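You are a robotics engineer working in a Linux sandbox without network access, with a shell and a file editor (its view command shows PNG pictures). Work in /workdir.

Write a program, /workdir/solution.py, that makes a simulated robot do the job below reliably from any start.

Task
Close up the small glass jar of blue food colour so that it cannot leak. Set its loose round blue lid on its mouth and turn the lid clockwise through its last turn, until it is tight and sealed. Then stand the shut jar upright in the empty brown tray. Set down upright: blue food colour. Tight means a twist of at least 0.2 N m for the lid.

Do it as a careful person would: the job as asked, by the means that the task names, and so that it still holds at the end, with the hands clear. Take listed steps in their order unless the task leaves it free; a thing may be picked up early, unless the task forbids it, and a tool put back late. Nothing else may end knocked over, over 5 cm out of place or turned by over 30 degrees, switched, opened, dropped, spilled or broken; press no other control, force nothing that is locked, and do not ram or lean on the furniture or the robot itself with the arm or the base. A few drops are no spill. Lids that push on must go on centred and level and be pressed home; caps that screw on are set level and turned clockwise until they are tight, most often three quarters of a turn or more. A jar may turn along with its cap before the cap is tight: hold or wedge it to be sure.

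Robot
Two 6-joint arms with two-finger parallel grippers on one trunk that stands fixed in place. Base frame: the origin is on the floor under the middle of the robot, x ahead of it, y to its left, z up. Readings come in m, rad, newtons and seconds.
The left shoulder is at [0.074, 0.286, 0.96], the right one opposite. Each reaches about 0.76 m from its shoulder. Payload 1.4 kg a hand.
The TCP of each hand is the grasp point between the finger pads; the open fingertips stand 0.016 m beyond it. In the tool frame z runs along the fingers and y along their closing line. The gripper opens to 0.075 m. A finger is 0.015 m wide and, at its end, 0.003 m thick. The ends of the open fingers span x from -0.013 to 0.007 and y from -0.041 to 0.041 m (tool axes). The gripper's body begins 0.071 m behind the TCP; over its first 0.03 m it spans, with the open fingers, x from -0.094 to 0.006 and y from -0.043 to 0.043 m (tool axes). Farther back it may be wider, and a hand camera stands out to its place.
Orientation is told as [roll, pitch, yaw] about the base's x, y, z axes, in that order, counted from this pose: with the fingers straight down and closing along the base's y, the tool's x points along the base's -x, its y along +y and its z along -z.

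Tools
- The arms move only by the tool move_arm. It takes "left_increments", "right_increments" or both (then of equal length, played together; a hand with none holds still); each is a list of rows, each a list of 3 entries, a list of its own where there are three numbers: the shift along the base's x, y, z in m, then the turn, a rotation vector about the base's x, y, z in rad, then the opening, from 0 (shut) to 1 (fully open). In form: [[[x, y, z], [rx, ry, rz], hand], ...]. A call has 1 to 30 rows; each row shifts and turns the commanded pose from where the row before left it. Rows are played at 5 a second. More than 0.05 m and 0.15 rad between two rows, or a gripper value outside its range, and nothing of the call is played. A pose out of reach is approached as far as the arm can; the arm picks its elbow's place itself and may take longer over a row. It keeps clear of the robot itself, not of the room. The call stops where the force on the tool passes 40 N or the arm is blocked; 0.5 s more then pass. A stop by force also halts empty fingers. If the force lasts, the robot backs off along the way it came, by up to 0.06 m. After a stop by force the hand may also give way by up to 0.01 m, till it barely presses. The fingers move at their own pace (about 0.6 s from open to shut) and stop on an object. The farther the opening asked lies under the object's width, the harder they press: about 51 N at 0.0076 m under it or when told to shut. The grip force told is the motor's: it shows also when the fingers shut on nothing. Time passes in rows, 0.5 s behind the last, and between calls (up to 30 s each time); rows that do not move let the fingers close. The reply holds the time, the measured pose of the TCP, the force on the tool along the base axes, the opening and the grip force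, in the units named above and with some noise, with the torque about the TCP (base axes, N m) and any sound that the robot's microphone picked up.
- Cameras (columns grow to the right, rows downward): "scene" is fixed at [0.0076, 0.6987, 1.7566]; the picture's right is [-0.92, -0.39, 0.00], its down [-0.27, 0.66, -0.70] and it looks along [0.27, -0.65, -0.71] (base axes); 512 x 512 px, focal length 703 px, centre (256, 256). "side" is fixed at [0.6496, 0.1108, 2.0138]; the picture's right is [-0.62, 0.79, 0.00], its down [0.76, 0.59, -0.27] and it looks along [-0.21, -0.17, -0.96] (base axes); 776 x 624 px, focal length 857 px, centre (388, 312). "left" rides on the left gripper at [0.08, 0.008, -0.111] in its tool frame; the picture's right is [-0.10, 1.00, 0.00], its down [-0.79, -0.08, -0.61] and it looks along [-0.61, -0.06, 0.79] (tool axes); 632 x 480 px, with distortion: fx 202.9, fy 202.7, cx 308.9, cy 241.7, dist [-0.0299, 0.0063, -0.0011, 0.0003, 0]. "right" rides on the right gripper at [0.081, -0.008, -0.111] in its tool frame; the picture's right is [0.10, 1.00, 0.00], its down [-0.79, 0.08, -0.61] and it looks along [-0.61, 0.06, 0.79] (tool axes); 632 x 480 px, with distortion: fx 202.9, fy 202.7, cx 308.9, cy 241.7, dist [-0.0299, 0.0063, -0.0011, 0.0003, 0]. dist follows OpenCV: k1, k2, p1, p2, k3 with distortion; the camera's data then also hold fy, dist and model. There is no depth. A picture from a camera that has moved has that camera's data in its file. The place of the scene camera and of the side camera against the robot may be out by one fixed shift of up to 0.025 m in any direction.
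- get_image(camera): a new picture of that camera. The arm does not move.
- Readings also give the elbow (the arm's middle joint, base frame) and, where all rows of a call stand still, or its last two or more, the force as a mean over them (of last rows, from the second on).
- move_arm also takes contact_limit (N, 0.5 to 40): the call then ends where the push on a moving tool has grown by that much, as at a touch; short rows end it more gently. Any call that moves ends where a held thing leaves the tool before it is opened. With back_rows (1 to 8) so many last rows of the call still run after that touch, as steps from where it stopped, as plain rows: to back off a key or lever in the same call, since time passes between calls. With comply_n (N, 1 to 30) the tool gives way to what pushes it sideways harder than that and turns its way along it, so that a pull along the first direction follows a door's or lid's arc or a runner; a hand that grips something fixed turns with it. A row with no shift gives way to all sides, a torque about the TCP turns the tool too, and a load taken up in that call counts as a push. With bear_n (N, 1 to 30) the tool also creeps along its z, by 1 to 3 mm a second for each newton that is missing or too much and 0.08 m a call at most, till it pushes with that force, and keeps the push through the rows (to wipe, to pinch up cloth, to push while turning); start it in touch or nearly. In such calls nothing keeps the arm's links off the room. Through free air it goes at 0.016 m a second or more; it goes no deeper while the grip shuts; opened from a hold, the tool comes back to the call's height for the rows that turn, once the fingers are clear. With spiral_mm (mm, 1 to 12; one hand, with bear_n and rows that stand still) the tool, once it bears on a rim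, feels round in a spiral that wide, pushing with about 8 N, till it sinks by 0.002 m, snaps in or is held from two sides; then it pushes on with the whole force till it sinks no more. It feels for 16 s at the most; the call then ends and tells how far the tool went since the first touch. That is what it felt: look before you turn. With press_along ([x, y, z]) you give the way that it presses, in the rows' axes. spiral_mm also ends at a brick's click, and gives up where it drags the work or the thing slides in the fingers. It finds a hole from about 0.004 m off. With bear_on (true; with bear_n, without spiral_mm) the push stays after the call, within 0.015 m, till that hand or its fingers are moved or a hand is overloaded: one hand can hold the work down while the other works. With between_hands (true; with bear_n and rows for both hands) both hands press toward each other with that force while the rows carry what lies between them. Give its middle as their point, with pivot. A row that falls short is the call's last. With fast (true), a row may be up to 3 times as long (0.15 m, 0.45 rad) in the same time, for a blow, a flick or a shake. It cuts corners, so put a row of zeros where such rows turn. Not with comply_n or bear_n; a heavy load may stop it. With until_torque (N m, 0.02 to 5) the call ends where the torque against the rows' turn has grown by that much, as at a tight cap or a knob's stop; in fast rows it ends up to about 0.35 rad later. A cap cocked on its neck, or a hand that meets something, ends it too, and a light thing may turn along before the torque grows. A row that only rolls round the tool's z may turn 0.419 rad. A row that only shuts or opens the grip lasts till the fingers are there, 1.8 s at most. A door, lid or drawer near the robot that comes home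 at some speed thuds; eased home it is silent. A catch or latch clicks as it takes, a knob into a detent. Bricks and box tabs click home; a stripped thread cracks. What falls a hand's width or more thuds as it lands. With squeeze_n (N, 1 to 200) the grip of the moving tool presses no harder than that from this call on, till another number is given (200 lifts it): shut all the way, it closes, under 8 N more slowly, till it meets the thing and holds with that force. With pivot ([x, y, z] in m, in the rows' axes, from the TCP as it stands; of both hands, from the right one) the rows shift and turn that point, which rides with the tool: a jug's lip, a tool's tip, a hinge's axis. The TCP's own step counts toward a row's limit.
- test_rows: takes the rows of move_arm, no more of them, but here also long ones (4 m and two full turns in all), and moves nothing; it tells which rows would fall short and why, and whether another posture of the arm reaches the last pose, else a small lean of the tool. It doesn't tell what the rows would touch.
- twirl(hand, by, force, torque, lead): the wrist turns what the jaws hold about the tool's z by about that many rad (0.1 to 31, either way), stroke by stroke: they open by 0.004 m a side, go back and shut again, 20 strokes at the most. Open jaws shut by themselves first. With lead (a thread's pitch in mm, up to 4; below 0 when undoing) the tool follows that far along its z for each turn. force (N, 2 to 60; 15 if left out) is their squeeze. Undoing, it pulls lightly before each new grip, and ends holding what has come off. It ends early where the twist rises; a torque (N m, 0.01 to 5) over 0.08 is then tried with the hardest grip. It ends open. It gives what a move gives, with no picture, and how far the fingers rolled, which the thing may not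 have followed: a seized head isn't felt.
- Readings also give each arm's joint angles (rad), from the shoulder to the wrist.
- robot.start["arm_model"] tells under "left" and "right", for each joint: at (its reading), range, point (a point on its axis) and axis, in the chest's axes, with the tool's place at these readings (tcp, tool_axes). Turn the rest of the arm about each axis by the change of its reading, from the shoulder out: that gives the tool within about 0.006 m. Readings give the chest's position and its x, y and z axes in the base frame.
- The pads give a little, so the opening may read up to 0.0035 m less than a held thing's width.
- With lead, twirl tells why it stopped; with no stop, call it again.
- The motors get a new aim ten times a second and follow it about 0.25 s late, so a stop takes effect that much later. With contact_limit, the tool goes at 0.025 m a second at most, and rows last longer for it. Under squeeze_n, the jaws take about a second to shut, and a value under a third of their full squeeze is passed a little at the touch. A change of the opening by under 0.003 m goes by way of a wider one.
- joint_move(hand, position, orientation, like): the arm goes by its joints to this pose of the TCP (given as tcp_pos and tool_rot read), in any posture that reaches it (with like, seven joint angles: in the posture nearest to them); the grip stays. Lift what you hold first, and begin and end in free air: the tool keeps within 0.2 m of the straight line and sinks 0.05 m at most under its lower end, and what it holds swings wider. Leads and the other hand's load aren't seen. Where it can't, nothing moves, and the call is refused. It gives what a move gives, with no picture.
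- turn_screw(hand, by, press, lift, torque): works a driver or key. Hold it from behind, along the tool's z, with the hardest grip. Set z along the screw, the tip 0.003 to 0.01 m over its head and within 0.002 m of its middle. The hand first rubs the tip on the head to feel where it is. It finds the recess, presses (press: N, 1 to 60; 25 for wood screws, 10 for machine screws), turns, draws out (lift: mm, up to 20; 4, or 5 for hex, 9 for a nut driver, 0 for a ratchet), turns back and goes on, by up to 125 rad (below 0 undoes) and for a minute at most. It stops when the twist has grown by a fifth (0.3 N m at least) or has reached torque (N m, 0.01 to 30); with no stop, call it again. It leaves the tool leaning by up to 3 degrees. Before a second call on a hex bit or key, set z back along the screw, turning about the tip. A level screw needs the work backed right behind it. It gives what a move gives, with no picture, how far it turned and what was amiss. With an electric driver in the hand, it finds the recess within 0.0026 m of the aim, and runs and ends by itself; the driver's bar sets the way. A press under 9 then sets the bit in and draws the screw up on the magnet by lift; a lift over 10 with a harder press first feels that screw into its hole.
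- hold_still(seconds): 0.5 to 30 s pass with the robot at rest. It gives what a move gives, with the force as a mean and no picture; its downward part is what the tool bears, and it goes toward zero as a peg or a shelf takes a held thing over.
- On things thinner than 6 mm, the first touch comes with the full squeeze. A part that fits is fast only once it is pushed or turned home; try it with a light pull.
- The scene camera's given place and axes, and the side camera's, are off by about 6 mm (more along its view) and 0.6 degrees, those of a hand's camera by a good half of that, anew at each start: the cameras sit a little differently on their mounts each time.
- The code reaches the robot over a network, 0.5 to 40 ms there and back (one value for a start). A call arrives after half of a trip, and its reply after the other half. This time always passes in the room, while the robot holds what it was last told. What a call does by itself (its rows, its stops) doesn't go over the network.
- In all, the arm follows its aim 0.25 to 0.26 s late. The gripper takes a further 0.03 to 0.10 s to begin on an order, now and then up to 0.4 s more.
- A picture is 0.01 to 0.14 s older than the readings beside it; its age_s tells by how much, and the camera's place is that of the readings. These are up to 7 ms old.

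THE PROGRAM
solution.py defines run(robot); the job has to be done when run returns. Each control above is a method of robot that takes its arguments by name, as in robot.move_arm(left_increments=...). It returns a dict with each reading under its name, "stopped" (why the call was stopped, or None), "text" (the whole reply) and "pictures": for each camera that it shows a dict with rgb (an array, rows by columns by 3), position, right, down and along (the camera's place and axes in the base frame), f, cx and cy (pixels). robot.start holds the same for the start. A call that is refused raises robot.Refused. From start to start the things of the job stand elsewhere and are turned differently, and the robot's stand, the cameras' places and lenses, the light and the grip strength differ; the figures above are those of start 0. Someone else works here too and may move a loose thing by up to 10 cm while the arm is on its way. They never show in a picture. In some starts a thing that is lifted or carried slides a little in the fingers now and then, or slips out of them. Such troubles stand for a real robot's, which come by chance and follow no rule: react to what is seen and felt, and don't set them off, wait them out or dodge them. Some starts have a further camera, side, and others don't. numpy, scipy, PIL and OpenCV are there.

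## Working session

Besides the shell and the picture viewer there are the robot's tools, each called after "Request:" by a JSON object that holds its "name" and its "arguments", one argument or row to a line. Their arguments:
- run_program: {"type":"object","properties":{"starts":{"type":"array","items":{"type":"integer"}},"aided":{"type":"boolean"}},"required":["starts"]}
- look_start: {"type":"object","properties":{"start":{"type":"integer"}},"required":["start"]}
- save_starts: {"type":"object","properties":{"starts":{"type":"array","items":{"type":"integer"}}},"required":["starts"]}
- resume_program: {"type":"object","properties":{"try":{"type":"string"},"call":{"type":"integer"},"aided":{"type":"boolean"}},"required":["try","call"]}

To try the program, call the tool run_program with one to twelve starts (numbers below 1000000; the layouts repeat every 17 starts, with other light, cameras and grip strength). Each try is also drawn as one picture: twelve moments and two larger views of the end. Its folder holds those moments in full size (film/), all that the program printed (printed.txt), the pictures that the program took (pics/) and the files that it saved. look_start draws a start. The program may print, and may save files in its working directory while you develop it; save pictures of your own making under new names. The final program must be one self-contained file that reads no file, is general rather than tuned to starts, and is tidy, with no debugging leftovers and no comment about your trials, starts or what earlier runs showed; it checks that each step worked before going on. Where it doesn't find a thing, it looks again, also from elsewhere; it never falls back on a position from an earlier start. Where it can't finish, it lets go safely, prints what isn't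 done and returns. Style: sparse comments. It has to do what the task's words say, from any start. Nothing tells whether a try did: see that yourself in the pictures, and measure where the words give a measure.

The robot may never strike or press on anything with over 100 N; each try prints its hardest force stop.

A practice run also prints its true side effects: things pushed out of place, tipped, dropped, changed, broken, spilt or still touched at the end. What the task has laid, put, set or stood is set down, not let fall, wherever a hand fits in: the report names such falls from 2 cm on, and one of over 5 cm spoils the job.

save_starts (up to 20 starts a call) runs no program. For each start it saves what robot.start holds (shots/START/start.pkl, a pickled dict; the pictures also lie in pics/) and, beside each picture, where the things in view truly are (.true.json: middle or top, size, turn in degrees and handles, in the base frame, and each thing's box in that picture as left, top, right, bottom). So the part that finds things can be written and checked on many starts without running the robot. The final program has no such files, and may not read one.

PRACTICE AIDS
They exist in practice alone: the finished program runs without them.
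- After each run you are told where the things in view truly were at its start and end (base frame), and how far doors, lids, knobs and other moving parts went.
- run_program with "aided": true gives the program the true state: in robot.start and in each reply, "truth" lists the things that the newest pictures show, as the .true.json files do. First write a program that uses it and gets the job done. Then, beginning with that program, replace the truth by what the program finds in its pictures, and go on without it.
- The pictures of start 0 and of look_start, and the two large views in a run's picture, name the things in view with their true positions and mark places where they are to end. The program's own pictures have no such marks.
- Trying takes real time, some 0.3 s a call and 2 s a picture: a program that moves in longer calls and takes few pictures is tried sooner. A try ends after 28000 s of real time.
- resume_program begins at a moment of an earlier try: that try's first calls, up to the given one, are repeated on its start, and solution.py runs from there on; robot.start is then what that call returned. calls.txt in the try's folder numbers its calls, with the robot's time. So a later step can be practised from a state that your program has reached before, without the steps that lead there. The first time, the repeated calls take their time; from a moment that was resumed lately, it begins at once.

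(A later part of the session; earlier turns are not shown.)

```bash
cd /workdir; cat dev/survey_run.py; cat dev/vis.py; cat dev/base3.py; cat dev/clear.py; cat dev/p.sh; cat dev/sheet.py
```

```text
import pickle
def run(robot):
    np.set_printoptions(suppress=True,precision=2,linewidth=200)
    H={n:Hand(robot,n) for n in('left','right')}; log=[]
    def pic(c):
        r=robot.get_image(camera=c); log.append((c,r['pictures'][c],dict(H[c].reading) if c in H else None,r.get('truth')))
    def go(n,p,az,t):
        h=H[n]; p=np.array(p); R=aimed(rad(az),rad(t)); h.swing(p,R)
        print(n,(h.pose[0]-p)*1e3,np.degrees(h.joints(p,R)-h.q),h.side.round(0),np.degrees(h.sag))
    go('left',[0.33,0.33,1.0],-35,8); go('right',[0.33,-0.33,1.0],35,8)
    for c in robot.start['pictures']: pic(c)
    go('left',[0.43,0.13,1.0],-30,18); pic('left')
    go('left',[0.53,0.02,0.97],-50,32); pic('left')
    go('left',[0.33,0.33,1.0],-35,8)
    go('right',[0.43,-0.17,1.0],25,18); pic('right')
    go('right',[0.52,-0.03,0.97],45,30); pic('right')
    pickle.dump({'start':robot.start,'log':log},open('log.pkl','wb'))
from kin import *
from scipy.optimize import least_squares
class Cam:
    def __init__(s,p):
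        s.rgb=p['rgb']; s.p=np.array(p['position'],float)
        U,_,V=np.linalg.svd(np.array([p['right'],p['down'],p['along']],float).T); s.R=U@V
        s.f=np.array([p['f'],p.get('fy',p['f'])]); s.c=np.array([p['cx'],p['cy']])-0.5
        s.dist=np.array(p.get('dist',np.zeros(5)),float)
    def proj(s,X,p=None,R=None):
        D=(np.asarray(X)-(s.p if p is None else p))@(s.R if R is None else R)
        z=np.maximum(D[...,2],1e-4); x=np.clip(D[...,0]/z,-3,3); y=np.clip(D[...,1]/z,-3,3)
        k1,k2,p1,p2,k3=s.dist; r=x*x+y*y; g=1+r*(k1+r*(k2+r*k3))
        return np.stack([x*g+2*p1*x*y+p2*(r+2*x*x),y*g+p1*(r+2*y*y)+2*p2*x*y],-1)*s.f+s.c
    def ray(s,uv):
        uv=np.asarray(uv,float); K=np.array([[s.f[0],0,s.c[0]],[0,s.f[1],s.c[1]],[0,0,1]])
        n=cv2.undistortPoints(uv.reshape(-1,1,2),K,s.dist).reshape(uv.shape)
        return np.concatenate([n,np.ones(uv.shape[:-1]+(1,))],-1)@s.R.T
    def hit(s,uv,z):
        d=s.ray(uv); return s.p+d*((z-s.p[2])/d[...,2])[...,None]
RES=0.002; X0,Y0=0.1,-0.5; N=500
G=np.stack(np.meshgrid(X0+RES*np.arange(N),Y0+RES*np.arange(N),[0.76],indexing='ij'),-1)[:,:,0]
def ortho(c,hand=False):
    uv=c.proj(G).astype('f4')
    im=cv2.remap(c.rgb,uv[...,0],uv[...,1],cv2.INTER_LINEAR)
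    h,w=c.rgb.shape[:2]
    ok=(uv[...,0]>1)&(uv[...,0]<w-2)&(uv[...,1]>1)&(uv[...,1]<h-2)
    a=np.gradient(uv,axis=0); b=np.gradient(uv,axis=1)
    ok&=np.abs(a[...,0]*b[...,1]-a[...,1]*b[...,0])>0.12
    return im,ok
def feat(im):
    f=im.astype('f4')+8; f=np.log(f)
    g=np.dstack([f[...,0]-f[...,1],f[...,1]-f[...,2]*0.5-f[...,0]*0.5*0])
    g=np.dstack([f[...,0]-f[...,1],0.5*f[...,1]])
    return cv2.GaussianBlur(g,(0,0),0.8)-cv2.GaussianBlur(g,(0,0),6)
def align(c,M,Mok,pts,verbose=False):
    for rad,H in ((28,14),(8,12),(4,12)):
        im,ok=ortho(c); F=feat(im); A=[];B=[]
        for j,i in pts:
            if min(i,j)<H+rad or max(i,j)>=N-H-rad: continue
            if ok[i-H:i+H+1,j-H:j+H+1].mean()<0.9: continue
            s=cv2.matchTemplate(F[i-H-rad:i+H+rad+1,j-H-rad:j+H+rad+1],M[i-H:i+H+1,j-H:j+H+1],cv2.TM_CCOEFF_NORMED)
            a,b=np.unravel_index(s.argmax(),s.shape)
            if s[a,b]<0.6 or min(a,b)==0 or max(a,b)==2*rad: continue
            da=(s[a-1,b]-s[a+1,b])/(2*(s[a-1,b]-2*s[a,b]+s[a+1,b])); db=(s[a,b-1]-s[a,b+1])/(2*(s[a,b-1]-2*s[a,b]+s[a,b+1]))
            A.append(G[i,j]); B.append(c.proj(G[i,j]+RES*np.array([a+da-rad,b+db-rad,0])))
        A=np.array(A);B=np.array(B)
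        if len(A)<6: return None
        def res(x): return np.r_[(c.proj(A,c.p+x[:3],rv(x[3:])@c.R)-B).ravel(),x[:3]/0.05,x[3:]/0.3]
        x=np.zeros(6)
        for fs in ((8,3,1) if rad>10 else (2,0.7)): x=least_squares(res,x,loss='cauchy',f_scale=fs).x
        e=np.linalg.norm(res(x)[:-6].reshape(-1,2),axis=1)
        c.p=c.p+x[:3]; c.R=rv(x[3:])@c.R
    return len(A),int((e<1.5).sum()),round(float(np.median(e)),2)
def mkmap(c):
    im,ok=ortho(c); hsv=cv2.cvtColor(im,cv2.COLOR_RGB2HSV)
    cloth=ok&(hsv[...,1]>70)&(hsv[...,2]>80)&((hsv[...,0]<70)|(hsv[...,0]>170))
    cloth=cv2.morphologyEx(cloth.astype('u1'),cv2.MORPH_CLOSE,np.ones((7,7)))
    cloth=cv2.erode(cloth,np.ones((25,25)))
    M=feat(im); g=cv2.cornerMinEigenVal(M[...,0].copy(),15)+cv2.cornerMinEigenVal(M[...,1].copy(),15)
    g*=cloth
    mx=cv2.dilate(g,np.ones((9,9))); pts=np.argwhere((g==mx)&(g>np.percentile(g[cloth>0],45)))[:,::-1]
    return im,M,cloth,pts
import numpy as np, pickle, cv2, os
from scipy.spatial.transform import Rotation as Rot
DOWN=np.diag([-1.,1.,-1.])
def rv(v): return Rot.from_rotvec(np.asarray(v,float)).as_matrix()
def logr(R): return Rot.from_matrix(R).as_rotvec()
def tool(az,tilt): return rv([0,0,np.radians(az)])@rv([0,-np.radians(tilt),0])@DOWN
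def pose(r,h): return np.array(r[h+'_tcp_pos']), Rot.from_euler('xyz',r[h+'_tool_rot']).as_matrix()@DOWN
class B:
    def __init__(s,robot):
        s.robot=robot; s.r=robot.start; s.log=[]
        s.cmd={h:pose(s.r,h) for h in('left','right')}
        s.g={h:s.r[h+'_finger_gap']/0.075 for h in('left','right')}
    def rows(s,h,p,R,g=None,step=0.03,ang=0.12,frm=None):
        p0,R0=frm or s.cmd[h]; d=np.asarray(p)-p0; w=logr(R@R0.T)
        n=int(max(1,np.ceil(np.linalg.norm(d)/step),np.ceil(np.linalg.norm(w)/ang)))
        g=min(1,s.g[h] if g is None else g)
        return [[(d/n).tolist(),(w/n).tolist(),g]]*n
    def go(s,h,p,R,g=None,step=0.03,ang=0.12,**k):
        rows=s.rows(h,p,R,g,step,ang)
        if g is not None: s.g[h]=g
        for i in range(0,len(rows),30):
            s.r=s.robot.move_arm(**{h+'_increments':rows[i:i+30]},**k)
        s.cmd[h]=(np.asarray(p,float),R)
        s.rep(h)
        return s.r
    def rep(s,h):
        p1,R1=pose(s.r,h); p,R=s.cmd[h]
        print('t%.1f'%s.r['time_s'],h,'at',p1.round(4),'err mm',((p1-p)*1e3).round(1),'deg',np.degrees(logr(R1@R.T)).round(1),'F',s.r[h+'_ft_force'],'T',s.r[h+'_ft_torque'],'gap',s.r[h+'_finger_gap'],s.r[h+'_grasp_force'],s.r['stopped'])
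    def pic(s,c):
        r=s.robot.get_image(camera=c); s.log.append((c,r,dict(s.r))); return r
    def save(s): pickle.dump({'start':s.robot.start,'log':s.log},open('log.pkl','wb'))
class Arm:
    def __init__(s,start,side):
        m=start['arm_model'][side]; keep=[0,1,3,4,5,6]
        c=np.array(start['chest position']); A=np.array(start['chest axes']).T
        s.at=np.array(m['at'])[keep]; s.rng=np.array(m['range'])[keep]
        s.pt=np.array(m['point'])[keep]@A.T+c; s.ax=np.array(m['axis'])[keep]@A.T
        s.ax/=np.linalg.norm(s.ax,axis=1)[:,None]
        s.tcp=A@np.array(m['tcp'])+c; s.R=A@np.array(m['tool_axes']).T
    def fk(s,q):
        R=np.eye(3); t=np.zeros(3); P=[];X=[]
        for k in range(6):
            p=R@s.pt[k]+t; a=R@s.ax[k]; P.append(p);X.append(a)
            M=rv(a*(q[k]-s.at[k])); R=M@R; t=M@(t-p)+p
        return R@s.tcp+t,R@s.R,np.array(P),np.array(X)
    def ik(s,p,R,q=None,n=60):
        q=s.at.copy() if q is None else q.copy()
        for _ in range(n):
            p0,R0,P,X=s.fk(q)
            e=np.r_[p-p0,0.2*Rot.from_matrix(R@R0.T).as_rotvec()]
            if np.linalg.norm(e)<1e-4: break
            J=np.vstack([np.cross(X,p0-P).T,0.2*X.T])
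            dq=np.linalg.solve(J.T@J+1e-4*np.eye(6),J.T@e)
            dq*=min(1,0.4/np.abs(dq).max())
            q=np.clip(q+dq,s.rng[:,0],s.rng[:,1])
        return q,np.linalg.norm(e)
from scipy.optimize import least_squares
class Cam:
    def __init__(s,p):
        s.rgb=p['rgb']; s.p=np.array(p['position'],float)
        U,_,V=np.linalg.svd(np.array([p['right'],p['down'],p['along']],float).T); s.R=U@V
        s.f=np.array([p['f'],p.get('fy',p['f'])]); s.c=np.array([p['cx'],p['cy']])-0.5
        s.dist=np.array(p.get('dist',np.zeros(5)),float)
    def proj(s,X,p=None,R=None):
        D=(np.asarray(X)-(s.p if p is None else p))@(s.R if R is None else R)
        z=np.maximum(D[...,2],1e-4); x=np.clip(D[...,0]/z,-3,3); y=np.clip(D[...,1]/z,-3,3)
        k1,k2,p1,p2,k3=s.dist; r=x*x+y*y; g=1+r*(k1+r*(k2+r*k3))
        return np.stack([x*g+2*p1*x*y+p2*(r+2*x*x),y*g+p1*(r+2*y*y)+2*p2*x*y],-1)*s.f+s.c
    def ray(s,uv):
        uv=np.asarray(uv,float); K=np.array([[s.f[0],0,s.c[0]],[0,s.f[1],s.c[1]],[0,0,1]])
        n=cv2.undistortPoints(uv.reshape(-1,1,2),K,s.dist).reshape(uv.shape)
        return np.concatenate([n,np.ones(uv.shape[:-1]+(1,))],-1)@s.R.T
    def hit(s,uv,z):
        d=s.ray(uv); return s.p+d*((z-s.p[2])/d[...,2])[...,None]
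RES=0.002; X0,Y0=0.1,-0.5; N=500
G=np.stack(np.meshgrid(X0+RES*np.arange(N),Y0+RES*np.arange(N),[0.76],indexing='ij'),-1)[:,:,0]
def ortho(c,hand=False):
    uv=c.proj(G).astype('f4')
    im=cv2.remap(c.rgb,uv[...,0],uv[...,1],cv2.INTER_LINEAR)
    h,w=c.rgb.shape[:2]
    ok=(uv[...,0]>1)&(uv[...,0]<w-2)&(uv[...,1]>1)&(uv[...,1]<h-2)
    a=np.gradient(uv,axis=0); b=np.gradient(uv,axis=1)
    ok&=np.abs(a[...,0]*b[...,1]-a[...,1]*b[...,0])>0.12
    return im,ok
def feat(im):
    f=im.astype('f4')+8; f=np.log(f)
    g=np.dstack([f[...,0]-f[...,1],f[...,1]-f[...,2]*0.5-f[...,0]*0.5*0])
    g=np.dstack([f[...,0]-f[...,1],0.5*f[...,1]])
    return cv2.GaussianBlur(g,(0,0),0.8)-cv2.GaussianBlur(g,(0,0),6)
def align(c,M,Mok,pts,verbose=False):
    for rad,H in ((28,14),(8,12),(4,12)):
        im,ok=ortho(c); F=feat(im); A=[];B=[]
        for j,i in pts:
            if min(i,j)<H+rad or max(i,j)>=N-H-rad: continue
            if ok[i-H:i+H+1,j-H:j+H+1].mean()<0.9: continue
            s=cv2.matchTemplate(F[i-H-rad:i+H+rad+1,j-H-rad:j+H+rad+1],M[i-H:i+H+1,j-H:j+H+1],cv2.TM_CCOEFF_NORMED)
            a,b=np.unravel_index(s.argmax(),s.shape)
            if s[a,b]<0.6 or min(a,b)==0 or max(a,b)==2*rad: continue
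            da=(s[a-1,b]-s[a+1,b])/(2*(s[a-1,b]-2*s[a,b]+s[a+1,b])); db=(s[a,b-1]-s[a,b+1])/(2*(s[a,b-1]-2*s[a,b]+s[a,b+1]))
            A.append(G[i,j]); B.append(c.proj(G[i,j]+RES*np.array([a+da-rad,b+db-rad,0])))
        A=np.array(A);B=np.array(B)
        if len(A)<6: return None
        def res(x): return np.r_[(c.proj(A,c.p+x[:3],rv(x[3:])@c.R)-B).ravel(),x[:3]/0.05,x[3:]/0.3]
        x=np.zeros(6)
        for fs in ((8,3,1) if rad>10 else (2,0.7)): x=least_squares(res,x,loss='cauchy',f_scale=fs).x
        e=np.linalg.norm(res(x)[:-6].reshape(-1,2),axis=1)
        c.p=c.p+x[:3]; c.R=rv(x[3:])@c.R
    return len(A),int((e<1.5).sum()),round(float(np.median(e)),2)
def mkmap(c):
    im,ok=ortho(c); hsv=cv2.cvtColor(im,cv2.COLOR_RGB2HSV)
    cloth=ok&(hsv[...,1]>70)&(hsv[...,2]>80)&((hsv[...,0]<70)|(hsv[...,0]>170))
    cloth=cv2.morphologyEx(cloth.astype('u1'),cv2.MORPH_CLOSE,np.ones((7,7)))
    cloth=cv2.erode(cloth,np.ones((25,25)))
    M=feat(im); g=cv2.cornerMinEigenVal(M[...,0].copy(),15)+cv2.cornerMinEigenVal(M[...,1].copy(),15)
    g*=cloth
    mx=cv2.dilate(g,np.ones((9,9))); pts=np.argwhere((g==mx)&(g>np.percentile(g[cloth>0],45)))[:,::-1]
    return im,M,cloth,pts
np.set_printoptions(suppress=True,precision=2,linewidth=200)
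DB=np.radians([0.27,0.75,0.5,0.48,0.3,0.28])
class C(B):
    def __init__(s,robot):
        B.__init__(s,robot); s.arm={h:Arm(robot.start,h) for h in s.cmd}
        s.dR={h:np.eye(3) for h in s.cmd}; s.dp={h:np.zeros(3) for h in s.cmd}
        side=Cam(robot.get_image(camera='side')['pictures']['side']); s.T={}
        s.tr(robot.start)
        name='lid'; lid=s.T['lid']['centre']
        hsv=cv2.cvtColor(side.rgb,cv2.COLOR_RGB2HSV); m=((hsv[...,0]>98)&(hsv[...,0]<125)&(hsv[...,1]>70)).astype('u1')
        n,l,st,ce=cv2.connectedComponentsWithStats(m); uv=side.proj(lid); k=min((k for k in range(1,n) if st[k,4]>80),key=lambda k:np.linalg.norm(ce[k]-uv))
        side.p-=side.hit(ce[k],lid[2])-lid
        _,s.M,s.ok,s.pts=mkmap(side)
    def tr(s,r):
        for t in r.get('truth',[]): s.T[{'blue food colour jar':'jar'}.get(t['name'],t['name'])]=t
    def say(s,tag='',cam=None):
        if cam: s.tr(s.pic(cam))
        else: s.tr(s.r)
        print('   ',tag,*[(n,s.T[n]['centre'],s.T[n]['yaw'],s.T[n]['tilt']) for n in('lid','jar')])
    def q(s,h): return np.array(s.r[h+'_joint angles'])[[0,1,3,4,5,6]]
    def cal(s,h):
        c=Cam(s.pic(h)['pictures'][h]); p0,R0=c.p.copy(),c.R.copy(); tcp,Rt=pose(s.r,h)
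        D=Rt@s.dR[h]@Rt.T; c.R=D@R0; c.p=tcp+s.dp[h]+D@(p0-tcp)
        q=align(c,s.M,s.ok,s.pts)
        if q and q[1]>=10:
            D=c.R@R0.T; s.dp[h]=c.p+D@(tcp-p0)-tcp; s.dR[h]=Rt.T@D@Rt
        print('cal',h,q,s.dp[h]*1e3,np.degrees(logr(s.dR[h])))
        return c
    def now(s,h):
        p,R=pose(s.r,h); return p+s.dp[h],R@s.dR[h]
    def to(s,h,p,R,**k): return s.go(h,np.asarray(p)-s.dp[h],R@s.dR[h].T,**k)
    def sync(s,h): s.cmd[h]=pose(s.r,h)
    def settle(s,h,p,R,tol=0.0007,n=8):
        a=s.arm[h]; p=np.asarray(p)-s.dp[h]; R=R@s.dR[h].T; rep=s.rep; s.rep=lambda h:None
        for i in range(n):
            pm,Rm=pose(s.r,h)
            if np.linalg.norm(pm-p)<tol and np.linalg.norm(logr(Rm@R.T))<0.008: break
            qm,_=a.ik(pm,Rm,s.q(h)); qt,_=a.ik(p,R,qm); qc,_=a.ik(*s.cmd[h],qm)
            e=qt-qm; sg=np.sign(e); lag=qc-qm
            new=np.where(np.abs(e)>np.radians(0.035),qt+sg*np.maximum(sg*lag,0.6*DB),qm+0.8*lag)
            s.go(h,*a.fk(new)[:2])
        s.rep=rep; print('settle',h,i,(pose(s.r,h)[0]-p)*1e3)
def jgo(b,h,qc,n=1,**k):
    rep=b.rep; b.rep=lambda h:None
    r=b.go(h,*b.arm[h].fk(qc)[:2],**k); b.rep=rep; return r
def qmeas(b,h): return b.arm[h].ik(*pose(b.r,h),b.q(h))[0]
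def qcmd(b,h): return b.arm[h].ik(*b.cmd[h],b.q(h))[0]
BIAS=np.radians([-0.05,-0.2,0,0.05,-0.1,-0.05])
def jac(a,q,p):
    _,_,P,X=a.fk(q); return np.vstack([np.cross(X,p-P).T,X.T])
def aim(b,h,goal,tol=0.0005,n=15):
    # goal: reading-frame TCP position; slide along joint 2's arc to its height
    a=b.arm[h]; push=np.zeros(6)
    for i in range(n):
        q=qmeas(b,h); p=pose(b.r,h)[0]; J=jac(a,q,p)[:3]
        d=np.linalg.solve(J[:,[1,3,4]],goal-p)
        e=np.array([d[1],d[2]]); mm=e*np.linalg.norm(J[:2,[3,4]],axis=0)

        if np.linalg.norm(mm)<tol: break
        qc=q+BIAS
        for j,ej,m in zip((3,4),e,mm):
            if abs(m)>tol*0.6:
                same=np.sign(ej)==np.sign(push[j])
                push[j]=np.sign(ej)*(abs(push[j])+0.2*DB[j] if same else 0.6*DB[j])
                qc[j]+=ej+push[j]
            else: push[j]=0
        jgo(b,h,qc)
    return d[0]
KP=np.array([80,80,80,10,10,10.])
def path(b,h,poses,g=None,**k):
    rows=[]
    for p,R in poses:
        rows+=b.rows(h,p,R,g,0.045,0.14); b.cmd[h]=(p,R)
    if g is not None: b.g[h]=g
    for i in range(0,len(rows),30): b.r=b.robot.move_arm(**{h+'_increments':rows[i:i+30]},**k)
def loaded(b,h,p,R,F,at=None,T=(0,0,0)):
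    a=b.arm[h]; q,e=a.ik(p,R,b.q(h))
    return a.fk(q+BIAS+jac(a,q,p if at is None else at).T@np.r_[F,T]/KP)[:2]
def seat(b,h,az,tilt):
    lid=np.array(b.T['lid']['centre']); jar=np.array(b.T['jar']['centre'])
    R=tool(az[0],tilt)
    b.to(h,lid+[-0.03,0,0.15],R); b.cal(h)
    b.to(h,lid+[0,0,0.04],R); b.cal(h)
    b.settle(h,lid+[0,0,0.008],R,tol=0.002)
    b.go(h,*b.cmd[h],g=0.0,squeeze_n=40); b.say('grip')
    b.to(h,lid+[0,0,0.14],R); b.say('lift')
    top=np.r_[jar[:2],0.869]; R=tool(az[1],tilt)
    b.to(h,top+[0,0,0.03],R); b.cal(h); b.settle(h,top+[0,0,0.016],R,tol=0.002); b.say('over')
    offs=[]
    for k in range(8):
        jgo(b,h,qmeas(b,h)+BIAS+np.random.randn(6)*DB*[1,0,1,1,1,0]); b.tr(b.r); offs.append(pose(b.r,h)[0]-b.T['lid']['centre'])
    off=np.mean(offs,0); print('off',off*1e3)
    for t in range(6):
        b.tr(b.r); top=np.r_[b.T['jar']['centre'][:2],0.869]; goal=top+off
        b.settle(h,goal+b.dp[h]+[0,0,0.006],R,tol=0.002,n=4)
        d=aim(b,h,goal)
        qc=qmeas(b,h)+BIAS; qc[1]+=d+0.7*DB[1]
        for k in range(5):
            jgo(b,h,qc); e=(pose(b.r,h)[0]-off-top)*1e3; print('probe',e,b.r[h+'_ft_force'],end=''); b.say()
            qc[1]+=np.radians(0.35)
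            if e[2]<-4: return off
        b.go(h,top+off+[0,0,0.018],R@b.dR[h].T)
from kin import *
from scipy.spatial import cKDTree
def hand(gap):
    P=[]
    for z in np.arange(-0.078,0.017,0.005):
        x0=np.interp(z,[-0.078,-0.066,-0.04,0.0,0.016],[-0.094,-0.094,-0.05,-0.016,-0.01])
        t=np.interp(z,[-0.078,-0.058,0.016],[0.022,0.027,0.003])
        for x in np.linspace(x0,0.007,int((0.007-x0)/0.006)+2):
            tt=t*np.interp(x,[-0.094,-0.04,0.007],[0.5,0.6,1]) if z>-0.066 else t*0.8
            for y in (0,tt/2,tt):
                for s in(1,-1): P.append([x,s*(gap/2+y),z,0])
    for x in np.linspace(-0.088,0.006,14):
        for y in np.linspace(-0.045,0.045,13):
            for z in(-0.075,-0.092): P.append([x,y,z,0])
    for z in np.arange(-0.11,-0.2,-0.015): P.append([-0.044,0,z,0.03])
    P.append([-0.082,0,-0.11,0.017]); P.append([0.085,0,-0.117,0.018])
    for x in np.arange(0,0.08,0.01): P.append([x,0,-0.128,0.007])
    return np.array(P)
def body(a,p,R,gap):
    q,e=a.ik(p,R); 
    if e>1e-3: return None
    _,_,J,X=a.fk(q); H=hand(gap); H[:,:3]=H[:,:3]@R.T+p
    ex=[[*J[3],0.045],[*J[4],0.035],[*(J[4]+0.02*(J[4]-(J[5]-0.036*R[:,2]))/0.04),0.035]]+[[*(J[2]+(J[3]-J[2])*t),0.036] for t in np.linspace(0,1,10)]
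    return np.vstack([H,ex])
def dist(A,B):
    from scipy.spatial.distance import cdist
    return (cdist(A[:,:3],B[:,:3])-A[:,3:]-B[:,3]).min()
if __name__=='__main__':
    s=load(0); L=Arm(s,'left'); Rr=Arm(s,'right')
    J=np.array([0.54,-0.03,0.76])
    Rb={(rt,raz):body(Rr,J+[0,0,0.1],tool(np.radians(raz),np.radians(rt)),0.052) for rt in(30,40,48) for raz in range(-20,101,20)}
    for lt,lh,back in [(55,0.05,0.0),(60,0.055,0),(60,0.055,0.008),(68,0.06,0),(68,0.06,0.008),(78,0.05,0),(88,0.045,0)]:
        for laz in(-35,-60,-85):
            R=tool(np.radians(laz),np.radians(lt)); A=body(L,J+[0,0,lh]-back*np.r_[R[:2,2],0],R,0.043)
            if A is None: print(lt,laz,'no');continue
            print(lt,lh,back,laz,'cam low %3.0f'%((A[:,2]-A[:,3]-0.76).min()*1e3),*['| %d:'%rt+' '.join('  .' if Rb[rt,z] is None else '%3.0f'%(dist(A,Rb[rt,z])*1e3) for z in range(-20,101,20)) for rt in(30,40,48)])
cat /workdir/runs/$1*/printed.txt | cut -c1-${2:-190}
import sys,cv2,numpy as np,glob
def sheet(files,out,cols=3,w=480,crop=None):
    ims=[]
    for f in files:
        im=cv2.imread(f) if isinstance(f,str) else f
        if crop: im=im[crop[1]:crop[3],crop[0]:crop[2]]
        h=int(w*0.76) if not crop else int(w*im.shape[0]/im.shape[1])
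        s=min(w/im.shape[1],h/im.shape[0]); im=cv2.resize(im,None,fx=s,fy=s,interpolation=cv2.INTER_AREA if s<1 else cv2.INTER_CUBIC)
        c=np.zeros((h,w,3),np.uint8); c[:min(h,im.shape[0]),:min(w,im.shape[1])]=im[:h,:w]
        if isinstance(f,str): cv2.putText(c,f.split('/')[-1][:-4],(3,14),0,0.5,(0,255,255),1)
        ims.append(c)
    while len(ims)%cols: ims.append(0*ims[0])
    cv2.imwrite(out,np.vstack([np.hstack(ims[k:k+cols]) for k in range(0,len(ims),cols)]))
if __name__=='__main__':
    d=sys.argv[1]; cols=int(sys.argv[2]); w=int(sys.argv[3]); crop=None; a=sys.argv[4:]
    if a and a[0].startswith('c='): crop=list(map(int,a[0][2:].split(','))); a=a[1:]
    fs=[]
    for p in a: fs+=sorted(glob.glob(f'/workdir/runs/{d}*/pics/{p}*.png'))
    sheet(fs,'/workdir/v/s.png',cols,w,crop)
```

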